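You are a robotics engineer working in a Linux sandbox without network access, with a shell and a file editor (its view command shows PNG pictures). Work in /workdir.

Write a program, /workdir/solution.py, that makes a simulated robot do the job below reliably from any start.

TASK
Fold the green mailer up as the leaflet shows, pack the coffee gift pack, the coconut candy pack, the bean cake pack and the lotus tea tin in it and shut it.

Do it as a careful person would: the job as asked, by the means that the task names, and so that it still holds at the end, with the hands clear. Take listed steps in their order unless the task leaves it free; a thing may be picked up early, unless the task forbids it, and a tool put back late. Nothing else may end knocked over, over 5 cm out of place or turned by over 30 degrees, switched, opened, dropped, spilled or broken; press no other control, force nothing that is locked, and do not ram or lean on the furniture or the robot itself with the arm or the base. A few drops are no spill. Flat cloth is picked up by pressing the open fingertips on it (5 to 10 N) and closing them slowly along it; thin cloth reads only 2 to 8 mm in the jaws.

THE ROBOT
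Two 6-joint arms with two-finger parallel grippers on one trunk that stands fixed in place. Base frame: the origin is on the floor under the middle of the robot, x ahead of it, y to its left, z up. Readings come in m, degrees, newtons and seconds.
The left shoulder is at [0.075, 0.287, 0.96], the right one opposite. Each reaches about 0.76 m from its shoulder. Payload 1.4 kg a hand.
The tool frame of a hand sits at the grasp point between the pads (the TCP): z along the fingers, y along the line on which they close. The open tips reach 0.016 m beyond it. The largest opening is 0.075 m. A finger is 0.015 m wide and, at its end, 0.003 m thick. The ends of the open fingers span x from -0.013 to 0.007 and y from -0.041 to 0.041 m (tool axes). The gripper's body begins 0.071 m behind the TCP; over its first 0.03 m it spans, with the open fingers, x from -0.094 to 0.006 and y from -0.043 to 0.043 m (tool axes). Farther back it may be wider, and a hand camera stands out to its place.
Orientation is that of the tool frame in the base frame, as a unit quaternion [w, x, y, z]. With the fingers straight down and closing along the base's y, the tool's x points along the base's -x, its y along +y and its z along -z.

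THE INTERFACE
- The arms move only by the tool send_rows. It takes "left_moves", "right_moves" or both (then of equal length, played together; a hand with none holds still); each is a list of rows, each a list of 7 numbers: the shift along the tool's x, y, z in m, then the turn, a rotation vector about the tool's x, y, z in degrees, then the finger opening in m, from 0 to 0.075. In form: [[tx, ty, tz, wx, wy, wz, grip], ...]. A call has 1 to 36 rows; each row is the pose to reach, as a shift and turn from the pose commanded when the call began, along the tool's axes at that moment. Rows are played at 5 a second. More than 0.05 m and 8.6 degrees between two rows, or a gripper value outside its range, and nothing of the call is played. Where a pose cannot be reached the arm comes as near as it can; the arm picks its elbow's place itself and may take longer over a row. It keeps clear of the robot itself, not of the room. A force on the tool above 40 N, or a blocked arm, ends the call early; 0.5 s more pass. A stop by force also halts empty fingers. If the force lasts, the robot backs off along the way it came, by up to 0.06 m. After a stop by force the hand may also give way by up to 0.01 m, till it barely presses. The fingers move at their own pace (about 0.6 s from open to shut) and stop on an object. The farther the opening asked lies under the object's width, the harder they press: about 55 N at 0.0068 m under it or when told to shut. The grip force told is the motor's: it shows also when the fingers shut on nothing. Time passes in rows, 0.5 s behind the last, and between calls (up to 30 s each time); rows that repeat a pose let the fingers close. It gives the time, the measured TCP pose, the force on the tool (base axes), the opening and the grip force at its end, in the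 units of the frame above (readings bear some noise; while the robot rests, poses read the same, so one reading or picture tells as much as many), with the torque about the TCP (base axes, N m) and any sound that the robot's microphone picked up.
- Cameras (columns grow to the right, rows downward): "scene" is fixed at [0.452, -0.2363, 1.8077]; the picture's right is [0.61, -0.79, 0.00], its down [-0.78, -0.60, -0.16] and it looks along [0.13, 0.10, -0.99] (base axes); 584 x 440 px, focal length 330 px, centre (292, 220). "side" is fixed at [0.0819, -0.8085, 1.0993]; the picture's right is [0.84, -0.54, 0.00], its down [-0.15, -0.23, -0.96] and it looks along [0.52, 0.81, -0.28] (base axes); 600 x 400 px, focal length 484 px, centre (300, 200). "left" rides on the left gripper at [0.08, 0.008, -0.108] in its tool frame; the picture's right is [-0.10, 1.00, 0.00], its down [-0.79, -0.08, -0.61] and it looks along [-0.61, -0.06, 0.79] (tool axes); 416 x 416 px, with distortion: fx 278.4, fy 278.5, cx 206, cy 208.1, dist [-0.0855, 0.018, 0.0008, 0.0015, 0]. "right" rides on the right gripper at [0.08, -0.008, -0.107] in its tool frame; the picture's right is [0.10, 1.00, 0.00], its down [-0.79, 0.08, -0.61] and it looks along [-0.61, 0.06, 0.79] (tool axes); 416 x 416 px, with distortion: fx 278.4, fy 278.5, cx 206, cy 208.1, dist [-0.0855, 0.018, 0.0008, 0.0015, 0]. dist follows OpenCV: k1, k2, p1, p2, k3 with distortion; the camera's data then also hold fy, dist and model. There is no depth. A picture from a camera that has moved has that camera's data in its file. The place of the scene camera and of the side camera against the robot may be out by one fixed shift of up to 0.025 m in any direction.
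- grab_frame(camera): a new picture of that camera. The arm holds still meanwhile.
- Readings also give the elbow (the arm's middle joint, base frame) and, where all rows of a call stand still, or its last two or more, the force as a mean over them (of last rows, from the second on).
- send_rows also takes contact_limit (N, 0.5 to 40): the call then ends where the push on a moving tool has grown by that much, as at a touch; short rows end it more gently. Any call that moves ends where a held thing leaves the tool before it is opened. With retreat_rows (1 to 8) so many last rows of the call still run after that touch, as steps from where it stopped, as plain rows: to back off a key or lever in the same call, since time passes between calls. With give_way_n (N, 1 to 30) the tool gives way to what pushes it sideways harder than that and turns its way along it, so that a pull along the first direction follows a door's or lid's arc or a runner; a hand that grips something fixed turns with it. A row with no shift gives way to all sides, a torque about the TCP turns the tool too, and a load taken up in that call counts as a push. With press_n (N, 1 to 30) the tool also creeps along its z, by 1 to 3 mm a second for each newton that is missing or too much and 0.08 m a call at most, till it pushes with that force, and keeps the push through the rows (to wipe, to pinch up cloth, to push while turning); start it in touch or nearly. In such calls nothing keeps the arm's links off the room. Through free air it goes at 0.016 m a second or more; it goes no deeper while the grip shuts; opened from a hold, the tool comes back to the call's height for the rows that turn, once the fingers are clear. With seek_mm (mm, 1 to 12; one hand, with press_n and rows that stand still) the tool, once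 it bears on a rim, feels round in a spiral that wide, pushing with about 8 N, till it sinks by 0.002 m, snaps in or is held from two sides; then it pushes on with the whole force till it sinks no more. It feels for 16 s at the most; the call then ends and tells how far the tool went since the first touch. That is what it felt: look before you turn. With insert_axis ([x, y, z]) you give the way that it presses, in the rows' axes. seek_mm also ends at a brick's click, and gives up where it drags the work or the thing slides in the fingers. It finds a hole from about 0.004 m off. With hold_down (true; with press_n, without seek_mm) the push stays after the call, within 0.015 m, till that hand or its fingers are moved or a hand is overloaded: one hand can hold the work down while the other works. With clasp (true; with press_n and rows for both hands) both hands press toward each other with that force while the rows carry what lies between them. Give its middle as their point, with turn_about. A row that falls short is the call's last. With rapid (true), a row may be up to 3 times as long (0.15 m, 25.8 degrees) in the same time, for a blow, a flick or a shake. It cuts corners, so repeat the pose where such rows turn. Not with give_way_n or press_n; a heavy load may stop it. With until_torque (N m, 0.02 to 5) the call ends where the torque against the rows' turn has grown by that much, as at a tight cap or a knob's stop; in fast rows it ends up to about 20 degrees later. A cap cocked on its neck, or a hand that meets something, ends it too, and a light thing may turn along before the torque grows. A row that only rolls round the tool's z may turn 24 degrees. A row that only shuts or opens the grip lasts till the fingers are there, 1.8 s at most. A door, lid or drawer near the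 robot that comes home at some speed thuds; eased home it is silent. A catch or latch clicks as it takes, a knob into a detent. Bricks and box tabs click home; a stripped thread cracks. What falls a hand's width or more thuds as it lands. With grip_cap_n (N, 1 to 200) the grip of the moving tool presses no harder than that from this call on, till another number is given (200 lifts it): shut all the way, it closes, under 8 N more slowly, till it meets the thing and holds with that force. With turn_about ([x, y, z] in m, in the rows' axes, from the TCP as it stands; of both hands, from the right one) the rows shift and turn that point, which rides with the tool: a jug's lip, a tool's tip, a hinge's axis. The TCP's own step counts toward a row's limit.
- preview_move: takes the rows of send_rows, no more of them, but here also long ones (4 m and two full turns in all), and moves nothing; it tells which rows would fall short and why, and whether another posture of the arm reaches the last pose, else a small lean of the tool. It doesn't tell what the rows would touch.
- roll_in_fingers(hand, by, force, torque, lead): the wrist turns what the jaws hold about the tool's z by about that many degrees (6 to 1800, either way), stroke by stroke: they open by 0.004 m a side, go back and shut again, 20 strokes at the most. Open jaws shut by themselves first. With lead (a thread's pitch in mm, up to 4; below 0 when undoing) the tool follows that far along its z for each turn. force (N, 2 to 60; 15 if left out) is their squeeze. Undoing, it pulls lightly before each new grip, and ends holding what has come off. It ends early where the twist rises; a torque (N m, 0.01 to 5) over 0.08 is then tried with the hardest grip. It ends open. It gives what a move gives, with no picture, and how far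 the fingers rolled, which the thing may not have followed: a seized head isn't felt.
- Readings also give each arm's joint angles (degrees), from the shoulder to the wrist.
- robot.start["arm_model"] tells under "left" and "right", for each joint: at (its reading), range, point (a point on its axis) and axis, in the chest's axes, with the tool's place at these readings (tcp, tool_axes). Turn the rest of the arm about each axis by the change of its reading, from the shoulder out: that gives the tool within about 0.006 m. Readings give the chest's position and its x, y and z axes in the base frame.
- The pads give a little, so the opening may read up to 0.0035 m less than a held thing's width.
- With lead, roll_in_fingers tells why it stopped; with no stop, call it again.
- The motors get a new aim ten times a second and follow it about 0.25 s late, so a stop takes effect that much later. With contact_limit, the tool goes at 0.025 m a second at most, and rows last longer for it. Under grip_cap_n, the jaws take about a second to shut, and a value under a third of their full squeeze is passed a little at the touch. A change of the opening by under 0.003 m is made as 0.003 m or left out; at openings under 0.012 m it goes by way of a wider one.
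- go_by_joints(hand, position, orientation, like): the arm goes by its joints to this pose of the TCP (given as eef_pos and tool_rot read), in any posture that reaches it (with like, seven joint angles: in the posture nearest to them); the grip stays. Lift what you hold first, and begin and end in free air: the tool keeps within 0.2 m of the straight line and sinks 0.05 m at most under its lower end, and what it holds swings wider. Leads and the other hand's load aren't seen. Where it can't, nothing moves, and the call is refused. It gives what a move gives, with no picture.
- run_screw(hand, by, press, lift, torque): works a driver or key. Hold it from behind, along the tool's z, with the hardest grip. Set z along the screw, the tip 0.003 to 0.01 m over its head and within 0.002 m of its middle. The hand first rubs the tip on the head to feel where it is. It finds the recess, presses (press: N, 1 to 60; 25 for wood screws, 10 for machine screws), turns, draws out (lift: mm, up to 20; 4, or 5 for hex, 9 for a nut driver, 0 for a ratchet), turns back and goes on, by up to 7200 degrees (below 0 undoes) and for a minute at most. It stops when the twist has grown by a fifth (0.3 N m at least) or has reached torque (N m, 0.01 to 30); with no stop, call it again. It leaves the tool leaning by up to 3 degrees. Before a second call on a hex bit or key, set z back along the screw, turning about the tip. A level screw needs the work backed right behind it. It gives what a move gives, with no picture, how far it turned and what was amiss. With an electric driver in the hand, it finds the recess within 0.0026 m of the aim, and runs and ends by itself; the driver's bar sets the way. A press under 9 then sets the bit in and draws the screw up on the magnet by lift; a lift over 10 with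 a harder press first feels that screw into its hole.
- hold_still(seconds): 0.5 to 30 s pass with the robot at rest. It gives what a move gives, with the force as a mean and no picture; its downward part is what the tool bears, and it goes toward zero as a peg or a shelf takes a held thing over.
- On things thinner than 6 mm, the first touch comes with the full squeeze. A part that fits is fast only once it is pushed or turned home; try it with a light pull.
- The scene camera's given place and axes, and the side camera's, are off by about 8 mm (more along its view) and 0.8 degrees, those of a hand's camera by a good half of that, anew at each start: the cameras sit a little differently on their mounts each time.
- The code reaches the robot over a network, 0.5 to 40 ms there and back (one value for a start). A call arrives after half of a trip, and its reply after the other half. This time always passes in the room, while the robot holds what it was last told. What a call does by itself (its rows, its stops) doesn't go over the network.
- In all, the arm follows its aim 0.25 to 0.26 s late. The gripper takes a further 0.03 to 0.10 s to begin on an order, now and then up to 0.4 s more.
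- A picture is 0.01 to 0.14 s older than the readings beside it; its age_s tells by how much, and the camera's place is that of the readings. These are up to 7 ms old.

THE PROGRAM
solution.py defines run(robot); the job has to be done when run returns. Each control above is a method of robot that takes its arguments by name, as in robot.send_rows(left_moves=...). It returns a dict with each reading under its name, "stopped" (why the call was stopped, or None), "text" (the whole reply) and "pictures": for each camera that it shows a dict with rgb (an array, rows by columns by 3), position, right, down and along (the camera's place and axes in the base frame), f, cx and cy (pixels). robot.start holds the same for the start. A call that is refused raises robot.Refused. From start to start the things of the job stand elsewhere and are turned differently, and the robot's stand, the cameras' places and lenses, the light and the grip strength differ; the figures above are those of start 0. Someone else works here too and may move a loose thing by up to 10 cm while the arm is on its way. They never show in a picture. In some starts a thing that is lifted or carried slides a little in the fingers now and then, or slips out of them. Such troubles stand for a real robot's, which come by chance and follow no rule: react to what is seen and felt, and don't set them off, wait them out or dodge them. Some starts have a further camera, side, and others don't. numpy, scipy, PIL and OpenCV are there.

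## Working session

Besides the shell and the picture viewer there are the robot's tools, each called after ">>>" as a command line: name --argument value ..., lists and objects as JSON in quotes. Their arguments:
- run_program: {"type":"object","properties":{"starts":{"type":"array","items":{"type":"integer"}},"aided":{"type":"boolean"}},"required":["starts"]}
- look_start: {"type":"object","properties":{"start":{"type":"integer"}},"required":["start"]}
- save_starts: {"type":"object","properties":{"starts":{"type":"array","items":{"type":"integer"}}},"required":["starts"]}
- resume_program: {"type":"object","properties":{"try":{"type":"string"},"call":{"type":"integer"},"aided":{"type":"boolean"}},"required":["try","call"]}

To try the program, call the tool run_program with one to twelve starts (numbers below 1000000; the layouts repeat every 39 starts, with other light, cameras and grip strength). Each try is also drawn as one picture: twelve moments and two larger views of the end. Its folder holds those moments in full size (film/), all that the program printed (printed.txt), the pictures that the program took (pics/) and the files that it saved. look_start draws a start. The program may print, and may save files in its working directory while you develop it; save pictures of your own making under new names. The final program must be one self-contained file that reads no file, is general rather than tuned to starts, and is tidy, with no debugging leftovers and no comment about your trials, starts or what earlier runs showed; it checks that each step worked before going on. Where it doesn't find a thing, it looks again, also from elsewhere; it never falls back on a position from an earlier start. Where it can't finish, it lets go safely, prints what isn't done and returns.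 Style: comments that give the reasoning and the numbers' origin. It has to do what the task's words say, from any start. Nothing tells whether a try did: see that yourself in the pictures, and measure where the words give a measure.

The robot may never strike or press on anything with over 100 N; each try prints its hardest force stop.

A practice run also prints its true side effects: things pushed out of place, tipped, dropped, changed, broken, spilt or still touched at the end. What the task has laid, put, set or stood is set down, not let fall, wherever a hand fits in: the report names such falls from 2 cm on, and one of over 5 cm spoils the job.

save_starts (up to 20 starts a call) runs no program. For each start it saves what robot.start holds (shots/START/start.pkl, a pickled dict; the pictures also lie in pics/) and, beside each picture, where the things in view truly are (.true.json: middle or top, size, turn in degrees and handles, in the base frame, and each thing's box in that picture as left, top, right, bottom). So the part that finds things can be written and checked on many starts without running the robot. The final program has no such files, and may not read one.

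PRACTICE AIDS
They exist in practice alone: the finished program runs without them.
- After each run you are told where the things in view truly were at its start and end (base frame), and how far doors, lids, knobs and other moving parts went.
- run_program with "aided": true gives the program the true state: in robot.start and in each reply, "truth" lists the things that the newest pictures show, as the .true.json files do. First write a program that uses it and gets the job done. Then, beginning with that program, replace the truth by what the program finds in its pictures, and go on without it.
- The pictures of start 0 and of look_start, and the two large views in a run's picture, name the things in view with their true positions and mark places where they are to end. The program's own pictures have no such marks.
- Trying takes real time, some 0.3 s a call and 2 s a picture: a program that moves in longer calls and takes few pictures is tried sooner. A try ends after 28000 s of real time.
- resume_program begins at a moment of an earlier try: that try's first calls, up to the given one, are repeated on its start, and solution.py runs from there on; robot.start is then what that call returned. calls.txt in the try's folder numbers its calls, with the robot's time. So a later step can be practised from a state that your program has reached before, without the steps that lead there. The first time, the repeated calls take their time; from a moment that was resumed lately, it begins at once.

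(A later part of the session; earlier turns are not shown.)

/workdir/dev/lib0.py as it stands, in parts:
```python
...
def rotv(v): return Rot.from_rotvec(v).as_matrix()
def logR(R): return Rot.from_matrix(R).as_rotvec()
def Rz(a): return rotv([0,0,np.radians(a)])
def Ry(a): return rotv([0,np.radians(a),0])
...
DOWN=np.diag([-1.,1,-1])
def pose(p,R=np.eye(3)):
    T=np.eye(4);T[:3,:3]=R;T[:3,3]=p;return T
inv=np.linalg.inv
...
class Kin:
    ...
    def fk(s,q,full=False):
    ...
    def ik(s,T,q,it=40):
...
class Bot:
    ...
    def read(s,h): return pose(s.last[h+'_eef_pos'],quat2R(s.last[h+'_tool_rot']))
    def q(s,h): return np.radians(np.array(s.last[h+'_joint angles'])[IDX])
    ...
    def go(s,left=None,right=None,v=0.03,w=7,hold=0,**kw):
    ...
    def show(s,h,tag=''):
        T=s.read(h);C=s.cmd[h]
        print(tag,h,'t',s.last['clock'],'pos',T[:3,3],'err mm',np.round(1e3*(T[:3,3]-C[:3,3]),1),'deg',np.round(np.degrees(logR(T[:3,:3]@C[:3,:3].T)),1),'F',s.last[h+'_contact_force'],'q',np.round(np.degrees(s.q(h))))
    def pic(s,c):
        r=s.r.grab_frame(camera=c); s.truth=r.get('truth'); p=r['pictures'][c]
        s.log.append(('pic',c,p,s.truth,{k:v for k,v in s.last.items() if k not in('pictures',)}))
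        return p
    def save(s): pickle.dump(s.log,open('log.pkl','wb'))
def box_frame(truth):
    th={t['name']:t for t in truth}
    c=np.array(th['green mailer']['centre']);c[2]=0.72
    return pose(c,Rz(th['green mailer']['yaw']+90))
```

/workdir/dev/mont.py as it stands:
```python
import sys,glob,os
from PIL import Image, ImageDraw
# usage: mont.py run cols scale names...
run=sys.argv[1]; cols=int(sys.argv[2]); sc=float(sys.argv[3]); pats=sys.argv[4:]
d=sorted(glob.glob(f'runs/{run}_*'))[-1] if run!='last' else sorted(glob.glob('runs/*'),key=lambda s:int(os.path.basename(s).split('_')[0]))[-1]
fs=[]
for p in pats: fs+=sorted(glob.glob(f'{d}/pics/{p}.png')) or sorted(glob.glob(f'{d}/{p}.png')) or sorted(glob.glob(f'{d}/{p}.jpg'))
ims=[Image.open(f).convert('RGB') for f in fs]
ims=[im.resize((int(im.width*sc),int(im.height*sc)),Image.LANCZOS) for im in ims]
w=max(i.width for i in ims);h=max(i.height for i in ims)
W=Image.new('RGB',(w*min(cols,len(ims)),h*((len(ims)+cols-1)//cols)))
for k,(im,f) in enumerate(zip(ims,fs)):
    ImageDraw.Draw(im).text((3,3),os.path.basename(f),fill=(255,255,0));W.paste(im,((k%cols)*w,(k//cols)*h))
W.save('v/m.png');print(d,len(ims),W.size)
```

View /workdir/v/m.png

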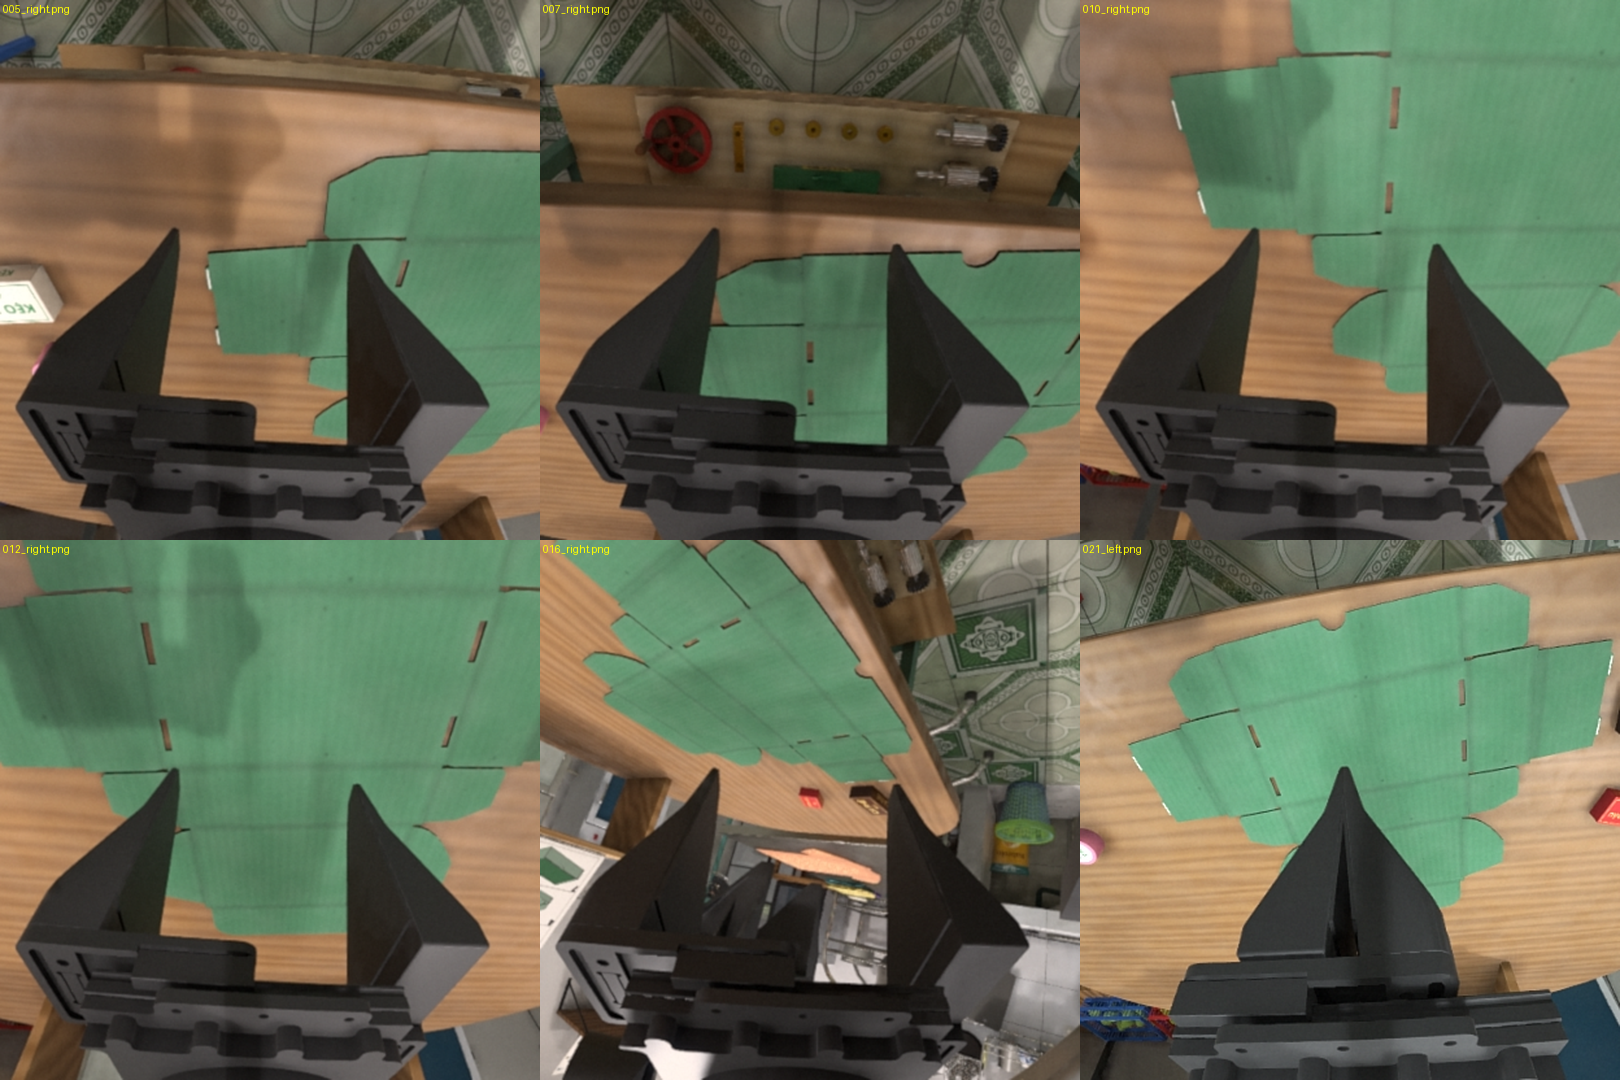

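```bash
cd /workdir; cat >> dev/lib0.py <<'E'
def tool(az,tilt,roll=0):
    """fingers lean by tilt from straight down toward azimuth az; roll 0 = camera under/behind"""
    return Rz(az)@Ry(-tilt)@DOWN@Rz(roll)
def lean(az,tilt,yaw):
    """hand turned by yaw about the vertical (0: camera toward -x), then the fingers leaned toward az"""
    return Rz(az)@Ry(-tilt)@Rz(-az)@Rz(yaw)@DOWN
def seedq(h,T):
    s=1 if h=='left' else -1
    a=np.arctan2(T[1,3]-0.3*s,T[0,3]-0.06)
    return np.array([-s*a,0.6,1.7,0.8,np.pi/2,0])
def jgo(b,K,**tg):
    P={}
    for h,(T,g) in tg.items():
        q0,_=K[h].ik(b.cmd[h],b.q(h)); q1,e=K[h].ik(T,seedq(h,T),80)
        if e>1e-3: print('UNREACH',h,T[:3,3],np.degrees(q1).round(),e); return False
        P[h]=[(K[h].fk(q0+(q1-q0)*t),g) for t in np.linspace(0,1,2+int(np.abs(q1-q0).max()/0.13))[1:]]
    r=b.go(**P,v=0.045,w=8.4,hold=2)
    for k in r:
        if 'reach' in k or 'short' in k: print('SHORT',k,r[k]); b.cmd={h:b.read(h) for h in b.cmd}; return False
    return True
E
cat > dev/ws.py <<'E'
exec(open('dev/lib0.py').read())
st=pickle.load(open('shots/0/start.pkl','rb'))
K={h:Kin(st['arm_model'][h]) for h in('left','right')}
for p in [(0.3,-0.1,0.74),(0.45,-0.1,0.74),(0.45,0.05,0.74),(0.6,-0.1,0.74),(0.55,0.0,0.78)]:
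    print(p,'max tilt feasible by lean azimuth (rows: yaw of hand)')
    print('     ',' '.join('%7d'%a for a in range(-180,180,45)))
    for yaw in (-90,0,90,135):
        row=[]
        for az in range(-180,180,45):
            ok=[t for t in range(0,91,10) if K['right'].ik(pose(p,lean(az,t,yaw)),seedq('right',pose(p)),40)[1]<1e-3]
            row.append('%3d-%-3d'%(min(ok),max(ok)) if ok else '   -   ')
        print('%5d'%yaw,' '.join(row))
E
time python3 dev/ws.py
```

```text
(0.3, -0.1, 0.74) max tilt feasible by lean azimuth (rows: yaw of hand)
         -180    -135     -90     -45       0      45      90     135
  -90  20-50     -       -       -       -       -     20-70   10-70 
    0   0-40    0-40    0-50    0-70    0-70    0-50    0-80    0-70 
   90   0-40    0-40    0-50    0-70    0-70    0-50    0-80    0-70 
  135   0-50    0-40    0-50    0-80    0-70    0-50    0-80    0-40 
(0.45, -0.1, 0.74) max tilt feasible by lean azimuth (rows: yaw of hand)
         -180    -135     -90     -45       0      45      90     135
  -90   0-20    0-20    0-10    0-10    0-60    0-60    0-80    0-40 
    0   0-10    0-10    0-20    0-80    0-70    0-70    0-90    0-30 
   90   0-20    0-10    0-30    0-80    0-70    0-70    0-80    0-40 
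  135   0-20    0-20    0-30    0-80    0-70    0-60    0-80    0-30 
(0.45, 0.05, 0.74) max tilt feasible by lean azimuth (rows: yaw of hand)
         -180    -135     -90     -45       0      45      90     135
  -90    -       -       -       -     70-80     -       -     30-40 
    0    -       -       -       -     10-80   10-80   10-90     -   
   90    -       -       -       -     10-90   10-80   10-90     -   
  135   0-0     0-0     0-0     0-20    0-70    0-70    0-80    0-30 
(0.6, -0.1, 0.74) max tilt feasible by lean azimuth (rows: yaw of hand)
         -180    -135     -90     -45       0      45      90     135
  -90    -       -       -     20-90   10-80   10-60     -       -   
    0    -       -       -     70-90   30-90   30-90     -       -   
   90    -       -       -       -     20-90   20-80   50-90     -   
  135    -       -       -     20-70   10-60   10-80   20-90     -   
(0.55, 0.0, 0.78) max tilt feasible by lean azimuth (rows: yaw of hand)
         -180    -135     -90     -45       0      45      90     135
  -90    -       -       -       -     40-80   10-30   10-50     -   
    0    -       -       -       -     30-90   20-90   50-90     -   
   90    -       -       -       -     20-90   20-80   30-90     -   
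  135    -       -       -       -     10-70   10-80   20-90     -   
real	0m8.585s
user	0m8.600s
sys	0m0.072s
```

```bash
cd /workdir; cat > dev/e2.py <<'E'
def run(robot):
    b=Bot(robot); B=box_frame(robot.start['truth']); K={h:Kin(robot.start['arm_model'][h]) for h in('left','right')}
    rng=np.random.default_rng(1)
    park={'left':pose([0.25,0.42,0.98],tool(20,10)),'right':pose([0.25,-0.42,0.98],tool(-20,10))}
    jgo(b,K,left=(park['left'],0.075),right=(park['right'],0.075)); b.pic('scene')
    for h,s in(('right',-1),('left',1)):
        n=0
        while n<16:
            p=(B@[rng.uniform(-0.02,0.14),rng.uniform(-0.1,0.1)+0.03*s,rng.uniform(0.06,0.16),1])[:3]
            R=lean(-s*rng.uniform(-40,110),rng.uniform(0,45),-s*rng.uniform(-50,110))
            T=pose(p,R); cam=T@[0.08,0,-0.108,1]; al=R@[-0.61+0.35*0.79,0,0.79+0.35*0.61]
            hit=inv(B)@(cam+np.r_[al,0]*(0.72-cam[2])/al[2])
            if al[2]>-0.6 or abs(hit[0]-0.03)>0.08 or abs(hit[1])>0.12: continue
            q,e=K[h].ik(T,seedq(h,T),60)
            if e>1e-3 or (np.minimum(q-K[h].rng[:,0],K[h].rng[:,1]-q)<0.08).any(): continue
            n+=1
            jgo(b,K,**{h:(T,0.075 if n%2 else 0.0)}); b.show(h); b.pic(h)
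        jgo(b,K,**{h:(park[h],0.075)})
    # the left gripper seen by the right camera
    def look(cam,at,up):
        al=np.array(at)-cam;al/=np.linalg.norm(al);rt=np.cross(-np.array(up),al);rt/=np.linalg.norm(rt)
        Rc=np.c_[rt,np.cross(al,rt),al]
        Ct=pose([0.08,-0.008,-0.107],np.array([[0.10,1,0],[-0.79,0.08,-0.61],[-0.61,0.06,0.79]]).T)
        U,_,V=np.linalg.svd(Ct[:3,:3]);Ct[:3,:3]=U@V
        return pose(cam,Rc)@inv(Ct)
    for roll in (0,90,-90):
      for g in (0.075,0.0):
        jgo(b,K,left=(pose([0.42,0.02,0.80],tool(-45,60,roll)),g),right=(pose([0.40,-0.17,0.88],tool(45,45,180-90)),0.075))
        b.show('left');b.show('right');b.pic('right');b.pic('side')
    b.save()
E
cat dev/lib0.py dev/e2.py > solution.py
```

```text
(no output)
```

>>> run_program --starts '[6]' --aided true

```text
start 6: the program ran to its end; ended at 125 s after 86 calls; force stops 0; side effects: none; picture: runs/005_start6/film.png
truly, at the start (base frame, m): green mailer middle [0.378, -0.056, 0.721], turned -90.0 degrees; coffee gift pack middle [0.311, 0.261, 0.731], turned -79.0 degrees; green mailer inside top [0.382, -0.056, 0.723], turned -90.0 degrees; coconut candy pack middle [0.326, -0.363, 0.729], turned -97.0 degrees; bean cake pack middle [0.433, 0.291, 0.729], turned -81.0 degrees; lotus tea tin middle [0.473, -0.378, 0.73], turned 17.0 degrees; green mailer right outer wall middle [0.378, -0.189, 0.721], turned to -0.0 degrees (shut 90.0, open 0.0); green mailer left front ear middle [0.293, 0.068, 0.721], turned to -0.0 degrees (shut 90.0, open 0.0); green mailer right wall top middle [0.378, -0.221, 0.721], turned to 0.0 degrees (shut 90.0, open 0.0); green mailer left outer wall middle [0.378, 0.076, 0.721], turned to -0.0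 degrees (shut 90.0, open 0.0); green mailer right front ear middle [0.294, -0.181, 0.721], turned to -0.0 degrees (shut 90.0, open 0.0); green mailer left wall top middle [0.378, 0.109, 0.721], turned to 0.0 degrees (shut 90.0, open 0.0); green mailer right inner wall middle [0.378, -0.253, 0.721], turned to 0.0 degrees (shut 90.0, open 0.0); green mailer left inner wall middle [0.377, 0.14, 0.721], turned to 0.0 degrees (shut 90.0, open 0.0); green mailer right back ear middle [0.462, -0.181, 0.721], turned to 0.0 degrees (shut 90.0, open 0.0); green mailer front wall middle [0.293, -0.056, 0.721], turned to 0.0 degrees (shut 90.0, open 0.0)
truly, at the end (base frame, m): green mailer middle [0.378, -0.056, 0.721], turned -90.0 degrees; coffee gift pack middle [0.311, 0.261, 0.731], turned -79.0 degrees; green mailer inside top [0.382, -0.056, 0.723], turned -90.0 degrees; coconut candy pack middle [0.326, -0.363, 0.729], turned -97.0 degrees; bean cake pack middle [0.433, 0.291, 0.729], turned -81.0 degrees; lotus tea tin middle [0.473, -0.378, 0.73], turned 17.0 degrees; green mailer left back ear middle [0.462, 0.069, 0.721], turned to 0.0 degrees (shut 90.0, open 0.0); green mailer left outer wall middle [0.378, 0.076, 0.721], turned to -0.0 degrees (shut 90.0, open 0.0); green mailer left wall top middle [0.378, 0.109, 0.721], turned to 0.0 degrees (shut 90.0, open 0.0); green mailer back wall middle [0.463, -0.056, 0.721], turned to -0.0 degrees (shut 90.0, open 0.0); green mailer left inner wall middle [0.377, 0.14, 0.721], turned to 0.0 degrees (shut 90.0, open 0.0); green mailer right outer wall middle [0.378, -0.189, 0.721], turned to -0.0 degrees (shut 90.0, open 0.0); green mailer left front ear middle [0.293, 0.068, 0.721], turned to -0.0 degrees (shut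 90.0, open 0.0); green mailer right wall top middle [0.378, -0.221, 0.721], turned to 0.0 degrees (shut 90.0, open 0.0); green mailer left lid wing middle [0.548, 0.057, 0.721], turned to 0.0 degrees (shut 90.0, open 0.0); green mailer right back ear middle [0.462, -0.181, 0.721], turned to 0.0 degrees (shut 90.0, open 0.0)
truly, parts that move: green mailer right outer wall turns from 90 (shut) to 0 (open) degrees: -0 at the start, -0 to -0 on the way, -0 at the end; green mailer left front ear turns from 90 (shut) to 0 (open) degrees: -0 at the start, -0 to -0 on the way, -0 at the end; green mailer right wall top turns from 90 (shut) to 0 (open) degrees: 0 at the start, 0 to 0 on the way, 0 at the end; green mailer left outer wall turns from 90 (shut) to 0 (open) degrees: -0 at the start, -0 to -0 on the way, -0 at the end; green mailer right front ear turns from 90 (shut) to 0 (open) degrees: -0 at the start, -0 to -0 on the way, -0 at the end; green mailer left wall top turns from 90 (shut) to 0 (open) degrees: 0 at the start, 0 to 0 on the way, 0 at the end; green mailer right inner wall turns from 90 (shut) to 0 (open) degrees: 0 at the start, 0 to 0 on the way, 0 at the end; green mailer left inner wall turns from 90 (shut) to 0 (open) degrees: 0 at the start, 0 to 0 on the way, 0 at the end
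4.]
 left t 82.7 pos [ 0.3795 -0.0467  0.8099] err mm [ 0.4  2.  -4. ] deg [0.5 0.2 0.4] F [1.7, -0.3, -0.9] q [37. 45. 86. 38. 75. 76.]
 left t 87.3 pos [ 0.4575 -0.0025  0.7818] err mm [-1.6  0.2 -1.4] deg [0.3 0.3 0.1] F [0.4, -0.9, -0.3] q [ 33.  45.  92.  18.  64. -58.]
 left t 89.7 pos [0.4655 0.0127 0.7985] err mm [0.3 0.1 2.1] deg [-0.1  0.   0.1] F [-0.4, 0.7, -0.1] q [ 41.  66.  44.  69.  93. -63.]
 left t 93.9 pos [0.4604 0.0629 0.8116] err mm [-0.9 -0.5 -3.3] deg [ 0.4  0.1 -0.3] F [0.5, -0.8, 0.0] q [26. 56. 60. 62. 88. 49.]
 left t 97.7 pos [ 0.4018 -0.0147  0.8325] err mm [-0.5  1.2 -3.2] deg [0.4 0.5 0.2] F [0.8, 0.1, 0.6] q [44. 41. 82. 38. 93.  1.]
 left t 100.5 pos [ 0.4024 -0.0104  0.8608] err mm [0.9 0.3 0.3] deg [-0.2 -0.1  0.3] F [-0.2, -0.3, 0.1] q [ 49.  46.  67.  58. 100. -34.]
 left t 110.1 pos [0.42   0.0213 0.8026] err mm [0.  1.3 2.6] deg [0.1 0.  0.1] F [0.7, 0.0, 1.4] q [ 35.  31. 136. -46.  82.  -5.]
 right t 110.1 pos [ 0.3999 -0.1722  0.8816] err mm [-0.1 -2.2  1.6] deg [-0.5 -0.4 -0.3] F [0.1, -0.1, -0.2] q [  3.   7. 138.  -1.  62.  57.]
 left t 111.8 pos [0.4195 0.0216 0.8014] err mm [-0.5  1.6  1.4] deg [0.  0.2 0.2] F [-0.5, -0.2, 0.8] q [ 35.  31. 136. -46.  82.  -5.]
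 right t 111.8 pos [ 0.3999 -0.1723  0.8816] err mm [-0.1 -2.3  1.6] deg [-0.5 -0.4 -0.3] F [0.3, -0.2, 1.1] q [  3.   7. 138.  -1.  62.  57.]
 left t 115.2 pos [0.4217 0.0203 0.8017] err mm [1.7 0.3 1.7] deg [-0.5  0.   0.1] F [0.5, -0.5, -0.7] q [ 42.  39. 141. -60.  88. -91.]
 right t 115.2 pos [ 0.3998 -0.1722  0.8815] err mm [-0.2 -2.2  1.5] deg [-0.4 -0.3 -0.3] F [-0.6, -0.3, -0.6] q [  3.   7. 138.  -1.  62.  57.]
 left t 116.9 pos [0.421  0.0201 0.8015] err mm [1.  0.1 1.5] deg [-0.1 -0.1  0.1] F [0.1, -0.2, -0.4] q [ 43.  39. 141. -60.  88. -91.]
 right t 116.9 pos [ 0.3997 -0.1722  0.8814] err mm [-0.3 -2.2  1.4] deg [-0.4 -0.3 -0.3] F [-0.3, 0.6, -0.3] q [  3.   7. 138.  -1.  62.  57.]
 left t 122.8 pos [0.4189 0.0203 0.7995] err mm [-1.1  0.3 -0.5] deg [ 0.2 -0.2 -0.1] F [-0.9, 0.1, -0.6] q [ 27.  40. 138. -56.  75.  80.]
 right t 122.8 pos [ 0.3996 -0.1721  0.8812] err mm [-0.4 -2.1  1.2] deg [-0.4 -0.3 -0.3] F [-0.4, 0.0, -0.5] q [  3.   7. 138.  -1.  62.  58.]
 left t 124.6 pos [0.4192 0.0199 0.7998] err mm [-0.8 -0.1 -0.2] deg [ 0.1 -0.1 -0.4] F [0.3, -0.1, 0.0] q [ 27.  40. 137. -56.  74.  80.]
 right t 124.6 pos [ 0.3995 -0.1721  0.8812] err mm [-0.5 -2.1  1.2] deg [-0.4 -0.3 -0.3] F [0.9, -0.3, 0.0] q [  3.   7. 138.  -1.  62.  58.]
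```

```bash
cd /workdir; ls runs/005_start6/pics/*.png | tail -14 | xargs -n1 basename | tr '\n' ' '; python3 - <<'E'
import glob,subprocess,os
fs=[os.path.basename(f)[:-4] for f in sorted(glob.glob('runs/005_start6/pics/*.png'))][-12:]
subprocess.run(['python3','dev/mont.py','005','3','1.1']+fs[0::2]+[fs[1],fs[5],fs[9]])
E
```

```text
079_left.png 082_left.png 086_right.png 087_side.png 090_right.png 091_side.png 093_right.png 094_side.png 096_right.png 097_side.png 100_right.png 101_side.png 103_right.png 104_side.png runs/005_start6 9 (1980, 1371)
```

View /workdir/v/m.png

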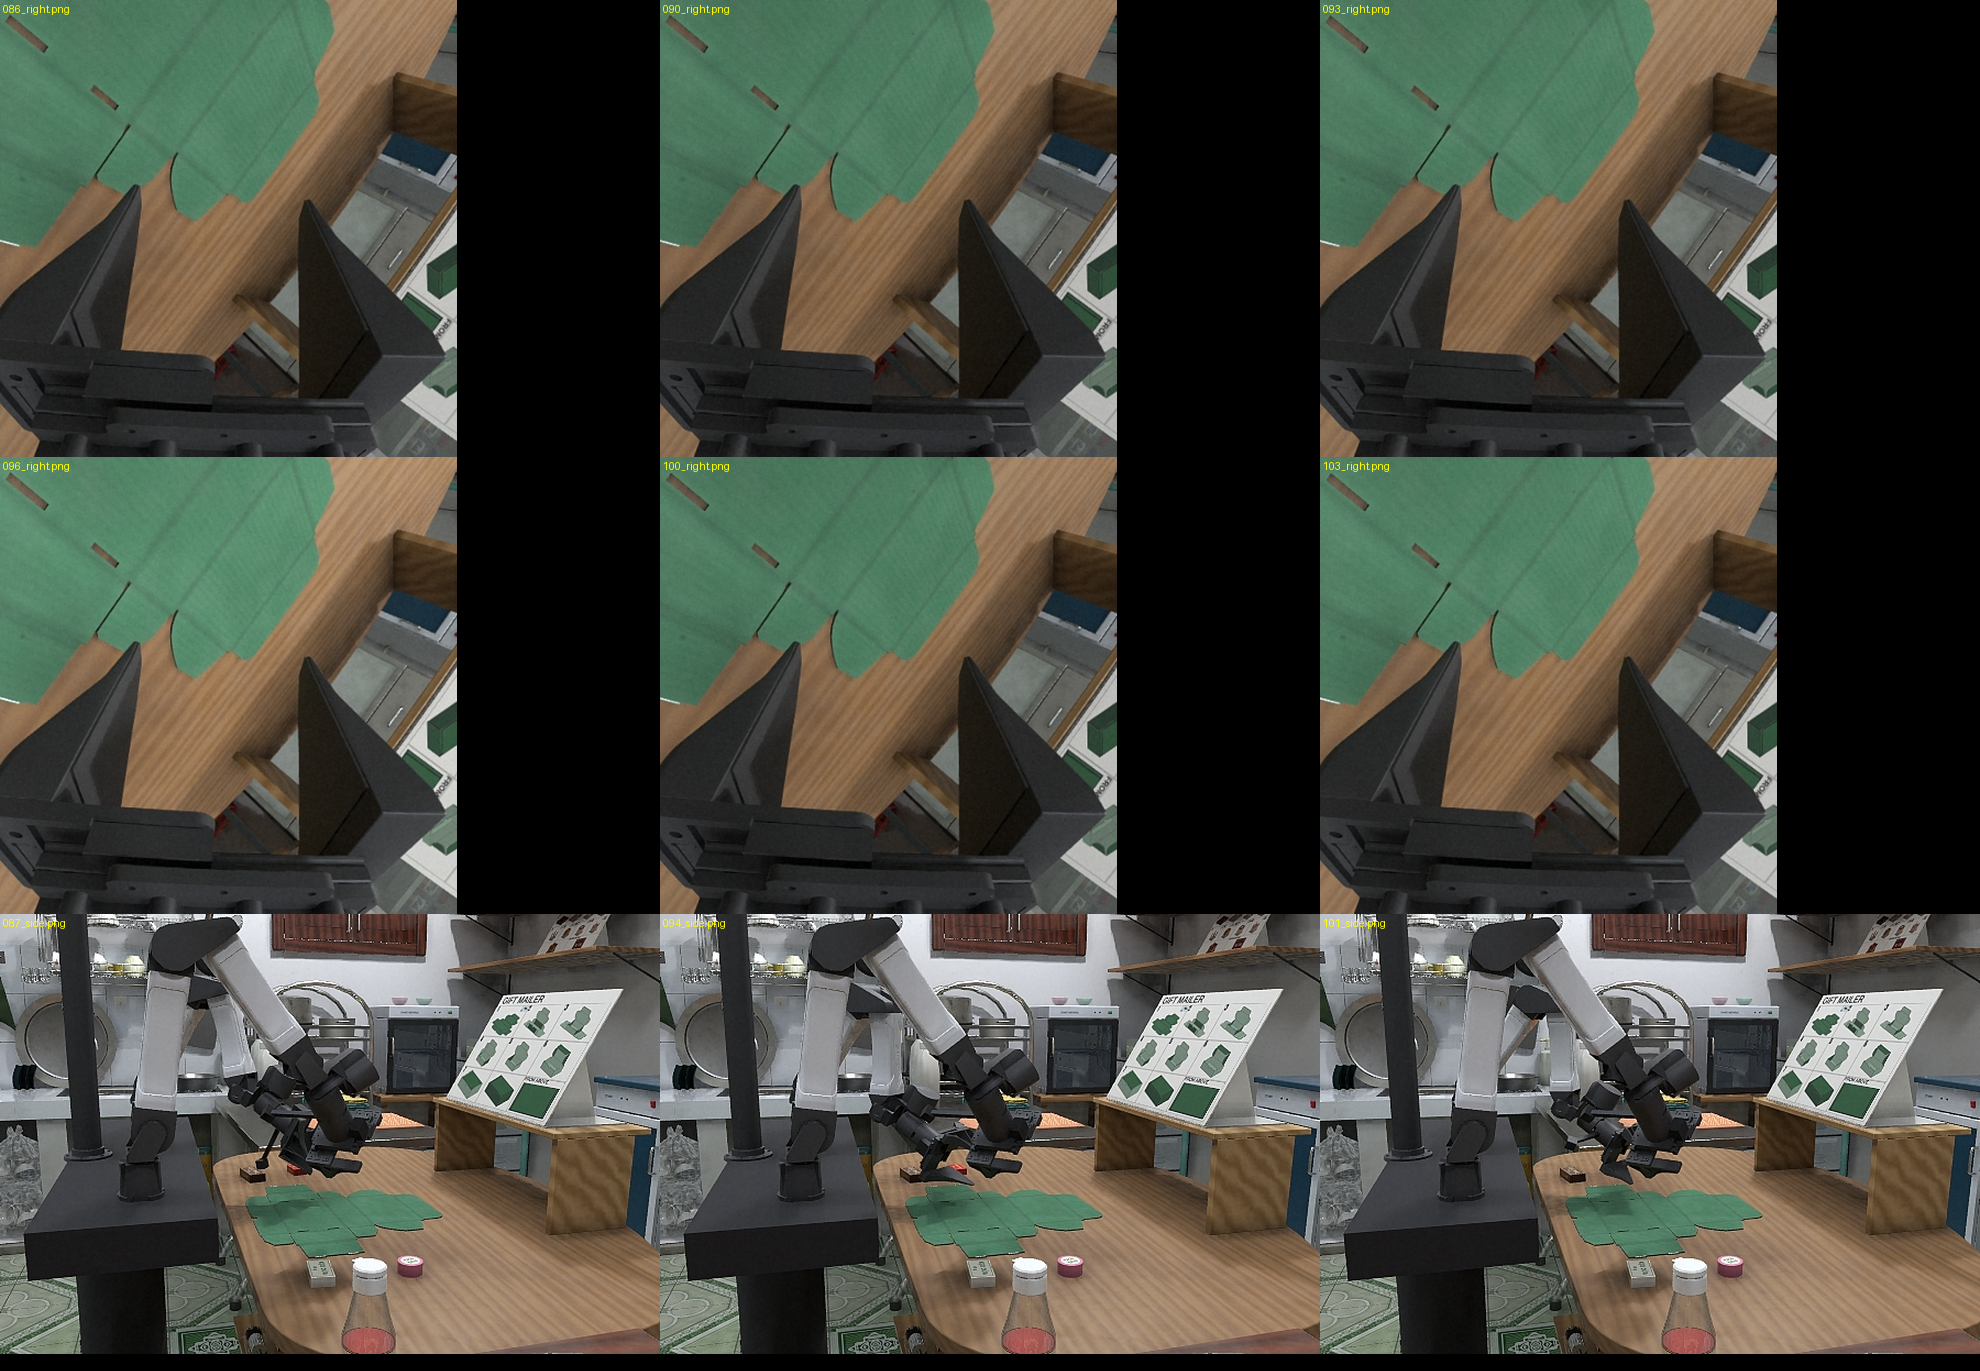

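```bash
cd /workdir; cat > dev/flat.py <<'E'
exec(open('dev/lib0.py').read())
from scipy.ndimage import map_coordinates
TH=0.0026
def camT(p):
    U,_,V=np.linalg.svd(np.c_[p['right'],p['down'],p['along']]); return pose(p['position'],U@V)
def projc(p,C):
    z=np.maximum(C[...,2],1e-3);x=C[...,0]/z;y=C[...,1]/z
    if 'dist' in p:
        k1,k2,p1,p2,k3=p['dist'];r=np.minimum(x*x+y*y,2.5);f=1+r*(k1+r*(k2+r*k3))
        x,y=x*f+2*p1*x*y+p2*(r+2*x*x),y*f+p1*(r+2*y*y)+2*p2*x*y
    return np.stack([p['cx']+p['f']*x,p['cy']+p.get('fy',p['f'])*y],-1)
def proj(p,T,P): return projc(p,(P-T[:3,3])@T[:3,:3])
half=[(-114.1,10),(-114.1,100),(-112,125),(-95,150),(-59.5,150),None,(-56,150),(-56,161),None,(-52,168),(-50,222),None,(-18,222),(18,222),None,(50,222),(52,168),None,(56,161),(56,150),None,(59.5,150),(95,150),(112,125),(114,102),None,(119,97),(130,118),(150,135),(170,141),(197,141),(215,95),None,(226,87),(255,87),None,(276,66),(276,0)]
segs=[(a,b) for a,b in zip(half,half[1:]) if a and b]
for s in(1,-1):
    segs+=[((s*20,93.5),(s*38,93.5))[::-s],((s*20,99.5),(s*38,99.5))[::s]]
def samples(segs,step=3):
    P=[];D=[]
    for a,b in segs:
        a=np.array(a,float);b=np.array(b,float);L=np.linalg.norm(b-a);n=max(1,int(L/step))
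        for t in (np.arange(n)+.5)/n:
            q=a+(b-a)*t;d=(b-a)/L;nn=np.array([-d[1],d[0]])
            P+=[[q[0],q[1]],[q[0],-q[1]]];D+=[[nn[0],nn[1]],[nn[0],-nn[1]]]
    return np.c_[np.array(P)*1e-3,np.full(len(P),TH)],np.c_[np.array(D),np.zeros(len(P))]
def green(rgb):
    f=rgb.astype(np.float32); f=cv2.GaussianBlur(f,(0,0),0.6)
    return (f[...,1]-f[...,0])/(f.sum(-1)+30),f.sum(-1)/3
def fit(p,T,P,N,ranges=(25,18,12,8,5,4,3,3)):
    g,lum=green(p['rgb']);H,W=g.shape
    for rg in ranges:
        uv=proj(p,T,P);tg=proj(p,T,P+1e-3*np.cross([0,0,1],N))-uv;tg/=np.linalg.norm(tg,axis=1)[:,None]+1e-9
        n=np.c_[tg[:,1],-tg[:,0]];n*=np.sign(((proj(p,T,P+1e-3*N)-uv)*n).sum(1))[:,None]
        s=np.arange(-rg-4,rg+4.01,0.5);S=uv[:,None]+s[None,:,None]*n[:,None]
        ok=(S.min(1)>1).all(1)&(S[...,0].max(1)<W-2)&(S[...,1].max(1)<H-2)
        v=map_coordinates(g,[S[...,1],S[...,0]],order=1);l=map_coordinates(lum,[S[...,1],S[...,0]],order=1)
        d=(v[:,6:-10]-v[:,10:-6]); d=d*(v[:,:-16]>0.06)*((v[:,16:]<-0.02)|(v[:,13:-3]<-0.02))
        k=np.clip(d.argmax(1),1,d.shape[1]-2);i=np.arange(len(k));a,b,c=d[i,k-1],d[i,k],d[i,k+1]
        off=s[k+8]+0.5*np.clip(0.5*(a-c)/(a-2*b+c-1e-9),-1,1); ok&=b>0.04
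        J=[]
        for j in range(6):
            e=np.zeros(6);e[j]=1e-5;J.append(((proj(p,T@pose(e[:3],rotv(e[3:])),P)-uv)*n).sum(1)/1e-5)
        J=np.array(J).T[ok];r=off[ok];x=np.zeros(6)
        for _ in range(8):
            w=1/(1+((r-J@x)/max(0.5,rg/6))**2)
            A=J.T@(J*w[:,None])+np.diag([1e3]*3+[1e2]*3); x=np.linalg.solve(A,J.T@(w*r))
        T=T@pose(x[:3],rotv(x[3:]))
    return T,ok,off,np.linalg.inv(A)
def rect(p,T,X,Y,z=TH):
    uv=proj(p,T,np.stack([X,Y,X*0+z],-1)).astype(np.float32)
    return cv2.remap(p['rgb'],uv[...,0],uv[...,1],cv2.INTER_CUBIC)
if __name__=='__main__':
    L=pickle.load(open('runs/005_start6/log.pkl','rb'));B=pose([0.378,-0.0563,0.72])
    P,N=samples(segs); ims=[];ws=[]
    X,Y=np.meshgrid(np.arange(0.29,-0.125,-0.00025),np.arange(0.235,-0.235,-0.00025),indexing='ij')
    out=[]
    for e in [e for e in L if e[0]=='pic' and e[1] in('left','right')][:32]:
        p=e[2];T0=inv(B)@camT(p);T,ok,off,C=fit(p,T0,P,N)
        print(e[1],ok.sum(),np.median(np.abs(off[ok])).round(2),(1e3*(T[:3,3]-T0[:3,3])).round(1),np.degrees(logR(T[:3,:3]@T0[:3,:3].T)).round(1))
        out.append((e,T))
        if ok.sum()<60 or np.median(np.abs(off[ok]))>1.2: continue
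        im=rect(p,T,X,Y);m=(im.max(-1)>0)&~((im.max(-1).astype(int)-im.min(-1)<14))
        m=cv2.morphologyEx(m.astype(np.uint8),cv2.MORPH_CLOSE,np.ones((15,15)));m=cv2.erode(m,np.ones((25,25)))
        dist=np.sqrt((X-T[0,3])**2+(Y-T[1,3])**2+T[2,3]**2);w=(m*(T[2,3]/dist**2)**5).astype(np.float32)
        if not ims: ims=[0,0]
        ims[0]=ims[0]+im*w[...,None];ims[1]=ims[1]+w
    m=ims[0]/(ims[1][...,None]+1e-9);np.save('dev/avg.npy',m.astype(np.uint8));pickle.dump(out,open('dev/fits.pkl','wb'))
E
python3 dev/flat.py; python3 - <<'E'
import numpy as np,cv2
m=np.load('/workdir/dev/avg.npy').astype(float)
m=np.clip(m*1.5,0,255).astype(np.uint8)[:,:1000].copy()
for x in range(-120,290,10):
    r=int((290-x)*4);cv2.line(m,(0,r),(12 if x%50 else 999,r),(255,255,255) if x%50 else (0,0,255),1);cv2.putText(m,str(x),(14,r+4),0,0.4,(0,0,0))
for y in range(0,235,10):
    c=int((235-y)*4);cv2.line(m,(c,0),(c,12 if y%50 else 1659),(255,255,255) if y%50 else (0,0,255),1);cv2.putText(m,str(y),(c-10,24),0,0.4,(0,0,0))
cv2.imwrite('/workdir/v/avg.png',m[...,::-1])
E
```

```text
right 117 0.42 [ 5.7 10.9  4.4] [-5.4  1.9 -0.1]
right 142 0.58 [ 8.5 13.2 -4.3] [-5.   1.5 -0.6]
right 214 0.4 [ 3.8  2.9 -5.4] [-3.2  1.7  0.4]
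right 213 0.37 [ 5.3  9.2 -1.2] [-2.7  2.7  1.2]
right 190 0.41 [ 4.7  6.7 -4.3] [-3.7  0.7 -0.3]
right 162 0.28 [22.1 15.1 10.9] [-6.7  3.4  3. ]
right 279 0.35 [1.1 8.8 1.4] [-1.8  1.7  0.2]
right 229 0.38 [ 0.8 11.9  5.1] [-2.5  2.  -0.6]
right 215 0.44 [ 6.2 -0.8 -3.6] [-2.2  1.1  0.9]
right 130 0.7 [14.   7.2  9.1] [-2.6  4.9 -0.3]
right 168 0.38 [ 7.1  1.6 -5.7] [-2.4  1.1  0.1]
right 189 0.36 [2.2 7.8 5.3] [-3.5  2.2 -0.5]
right 96 0.24 [ 5.7  7.2 -6.7] [-3.5  1.5 -0.4]
right 169 0.64 [  9.7 -12.5  -7.5] [-1.   1.5  1.5]
right 137 0.15 [14.6  6.8  1.7] [-3.8  3.1  2. ]
right 183 0.32 [  9.5 -17.6  -3.6] [-1.9  1.1  1.9]
left 155 0.33 [ -5.1 -10.7  -8. ] [-0.6 -0.   3.8]
left 176 0.27 [  4.    8.  -12.7] [-2.1  0.9  0.4]
left 318 0.39 [-8.5 -8.9 -8.5] [-1.   0.3  2.6]
left 160 0.24 [ -9.9   5.7 -16.4] [-0.9  0.   2.8]
left 139 0.46 [ 7.4 -1.7  2.9] [-0.8  2.5  2.3]
left 137 0.25 [ 4.6  0.7 -7.3] [1.  1.7 0.9]
left 145 0.27 [  0.6 -12.3  -9.1] [-0.3  0.2  3.6]
left 188 0.43 [ 2.3  8.9 -6. ] [-2.4  0.8  1. ]
left 106 0.43 [10.   8.5 -7.8] [-2.7  0.6  2.4]
left 169 0.47 [ 2.7 11.4 -8.5] [-2.1  0.2  1.8]
left 190 0.56 [ 5.8  6.8 -6.3] [-1.3  1.1  1.7]
left 162 0.29 [ 1.1 -6.6 -8.5] [-0.6  1.8  0.6]
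left 154 0.44 [ -9.3   5.7 -14.4] [-1.1 -0.1  3.3]
left 125 0.41 [  5.3 -12.5  -4.8] [-0.   0.6  4.1]
left 202 0.36 [ -5.8  -6.6 -12.9] [-1.2 -0.   3. ]
left 229 0.38 [ -8.4   1.2 -15.3] [-1.2 -0.3  2.9]
```

View /workdir/v/avg.png

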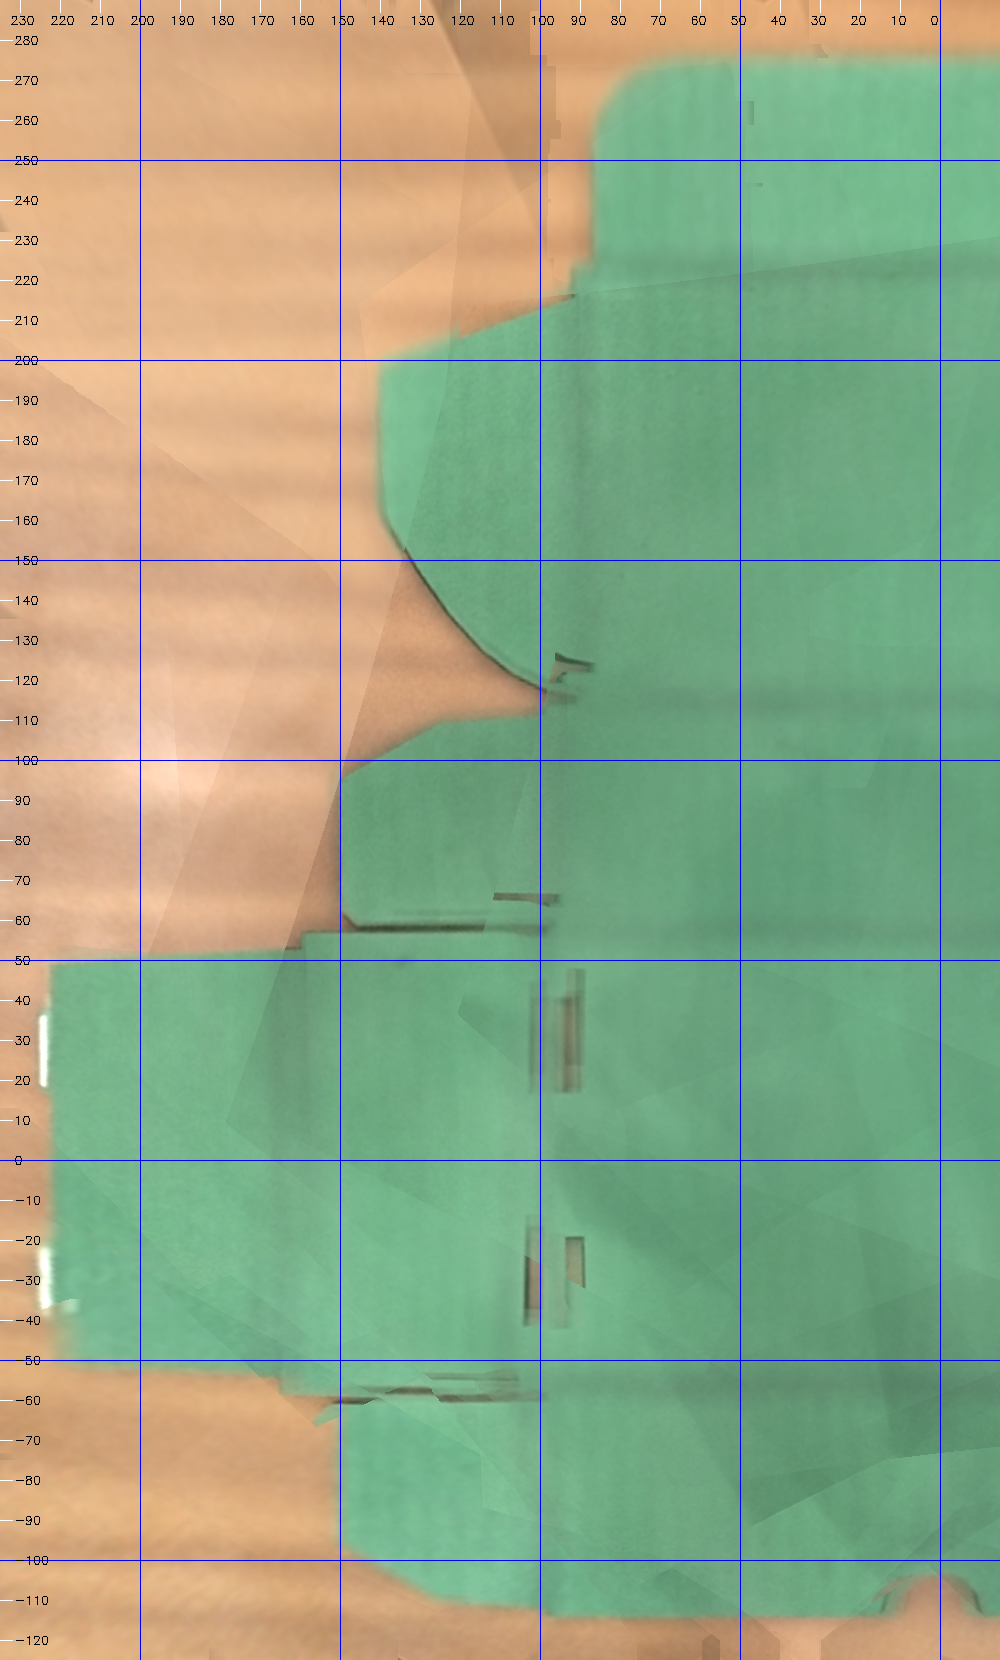

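```bash
cd /workdir; python3 - <<'E'
s=open('dev/flat.py').read()
s=s.replace("segs+=[((s*20,93.5),(s*38,93.5))[::-s],((s*20,99.5),(s*38,99.5))[::s]]","segs+=[((s*20,94.3),(s*38,94.3))[::s],((s*20,99),(s*38,99))[::-s],((s*17.5,98.5),(s*17.5,95))[::s],((s*40.5,98.5),(s*40.5,95))[::-s]]")
a=s.index("half=[");b=s.index("\n",a)
s=s[:a]+"half=[(-114.1,14),(-114.1,96),None,(-112,101),(-109.5,124),None,(-108,128),(-97,148),None,(-94,150),(-62,150),None,(-56.5,152),(-56.5,158),None,(-52.5,168),(-49.5,220),None,(-16,222.5),(16,222.5),None,(49.5,220),(52.5,168),None,(56.5,158),(56.5,152),None,(62,150),(94,150),None,(97,148),(108,128),None,(109.5,124),(112,101),None,(118,101),(127,114),(140,126),(157,138),None,(164,140.3),(196,140.3),None,(200,138),(215,94),None,(227,86.5),(253,86.5),None,(275.5,64),(275.5,0)]"+s[b:]
s=s.replace("def samples(segs,step=3):\n    P=[];D=[]\n    for a,b in segs:","SID=[]\ndef samples(segs,step=2.5):\n    P=[];D=[]\n    for si,(a,b) in enumerate(segs):").replace("            P+=[[q[0]","            SID.extend([(si,t)]*2);P+=[[q[0]")
s=s.replace("        out.append((e,T))","""        out.append((e,T))
        uv=proj(p,T,P);tg=proj(p,T,P+1e-3*np.cross([0,0,1],N))-uv;tg/=np.linalg.norm(tg,axis=1)[:,None]+1e-9
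        sc=np.abs(((proj(p,T,P+1e-3*N)-uv)*np.c_[tg[:,1],-tg[:,0]]).sum(1))
        facing=((T[:3,3]-P)*N).sum(1)>0
        RES+=[(*SID[k],off[k]/sc[k],facing[k]) for k in np.where(ok&(sc>0.6))[0]]""").replace("    out=[]\n","    out=[];RES=[]\n")
s+="""    RES=np.array(RES)
    for si,sg in enumerate(segs):
        r=RES[RES[:,0]==si]
        md=lambda v: round(float(np.median(v)),2) if len(v) else None
        print(sg,len(r),'ends',md(r[r[:,1]<.5,2]),md(r[r[:,1]>=.5,2]),'facing',md(r[r[:,3]>0,2]),'away',md(r[r[:,3]==0,2]))
"""
s=s.replace("        print(e[1],ok.sum()","        if 0: print(e[1],ok.sum()")
open('dev/flat.py','w').write(s)
E
python3 dev/flat.py; cat > dev/showavg.py <<'E'
import numpy as np,cv2
m=np.load('/workdir/dev/avg.npy').astype(float)
m=np.clip(m*1.5,0,255).astype(np.uint8)[:,:1000].copy()
for x in range(-120,290,10):
    r=int((290-x)*4);cv2.line(m,(0,r),(12 if x%50 else 999,r),(255,255,255) if x%50 else (0,0,255),1);cv2.putText(m,str(x),(14,r+4),0,0.4,(0,0,0))
for y in range(0,235,10):
    c=int((235-y)*4);cv2.line(m,(c,0),(c,12 if y%50 else 1659),(255,255,255) if y%50 else (0,0,255),1);cv2.putText(m,str(y),(c-10,24),0,0.4,(0,0,0))
cv2.imwrite('/workdir/v/avg.png',m[...,::-1])
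E
python3 dev/showavg.py
```

```text
((-114.1, 14), (-114.1, 96)) 399 ends -0.05 -0.28 facing None away -0.14
((-112, 101), (-109.5, 124)) 84 ends -0.15 0.3 facing None away 0.09
((-108, 128), (-97, 148)) 64 ends 0.28 0.16 facing None away 0.27
((-94, 150), (-62, 150)) 73 ends 0.24 0.35 facing 1.21 away 0.19
((-56.5, 152), (-56.5, 158)) 23 ends 1.12 1.14 facing 0.7 away 1.14
((-52.5, 168), (-49.5, 220)) 141 ends 0.79 0.83 facing 0.38 away 0.91
((-16, 222.5), (16, 222.5)) 31 ends 0.12 -0.07 facing None away 0.03
((49.5, 220), (52.5, 168)) 394 ends 0.19 0.12 facing 0.52 away 0.15
((56.5, 158), (56.5, 152)) 64 ends 0.49 0.63 facing 0.95 away 0.54
((62, 150), (94, 150)) 303 ends 1.09 1.06 facing 1.31 away 0.93
((97, 148), (108, 128)) 274 ends 0.19 0.34 facing 0.7 away 0.27
((109.5, 124), (112, 101)) 345 ends 0.06 -0.52 facing None away -0.24
((118, 101), (127, 114)) 256 ends 0.65 0.82 facing 0.83 away 0.45
((127, 114), (140, 126)) 268 ends 0.66 0.52 facing 0.74 away 0.29
((140, 126), (157, 138)) 267 ends 0.09 -0.39 facing 0.14 away -0.27
((164, 140.3), (196, 140.3)) 234 ends -0.3 -0.29 facing -0.14 away -0.33
((200, 138), (215, 94)) 176 ends -0.08 0.31 facing None away 0.22
((227, 86.5), (253, 86.5)) 275 ends 0.16 0.32 facing 0.05 away 0.25
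((275.5, 64), (275.5, 0)) 17 ends -0.43 -0.61 facing None away -0.47
((20, 94.3), (38, 94.3)) 231 ends -0.06 -0.06 facing -0.03 away -0.07
((38, 99), (20, 99)) 231 ends 0.86 0.77 facing 0.91 away 0.72
((17.5, 98.5), (17.5, 95)) 22 ends None 0.12 facing 0.32 away 0.09
((40.5, 95), (40.5, 98.5)) 30 ends None 0.03 facing 0.1 away -0.15
((-38, 94.3), (-20, 94.3)) 169 ends 0.03 0.0 facing 0.05 away -0.0
((-20, 99), (-38, 99)) 166 ends 0.75 0.8 facing 0.76 away 0.77
((-17.5, 95), (-17.5, 98.5)) 24 ends None 0.68 facing 0.56 away 0.74
((-40.5, 98.5), (-40.5, 95)) 18 ends None -0.56 facing -0.56 away -0.58
```

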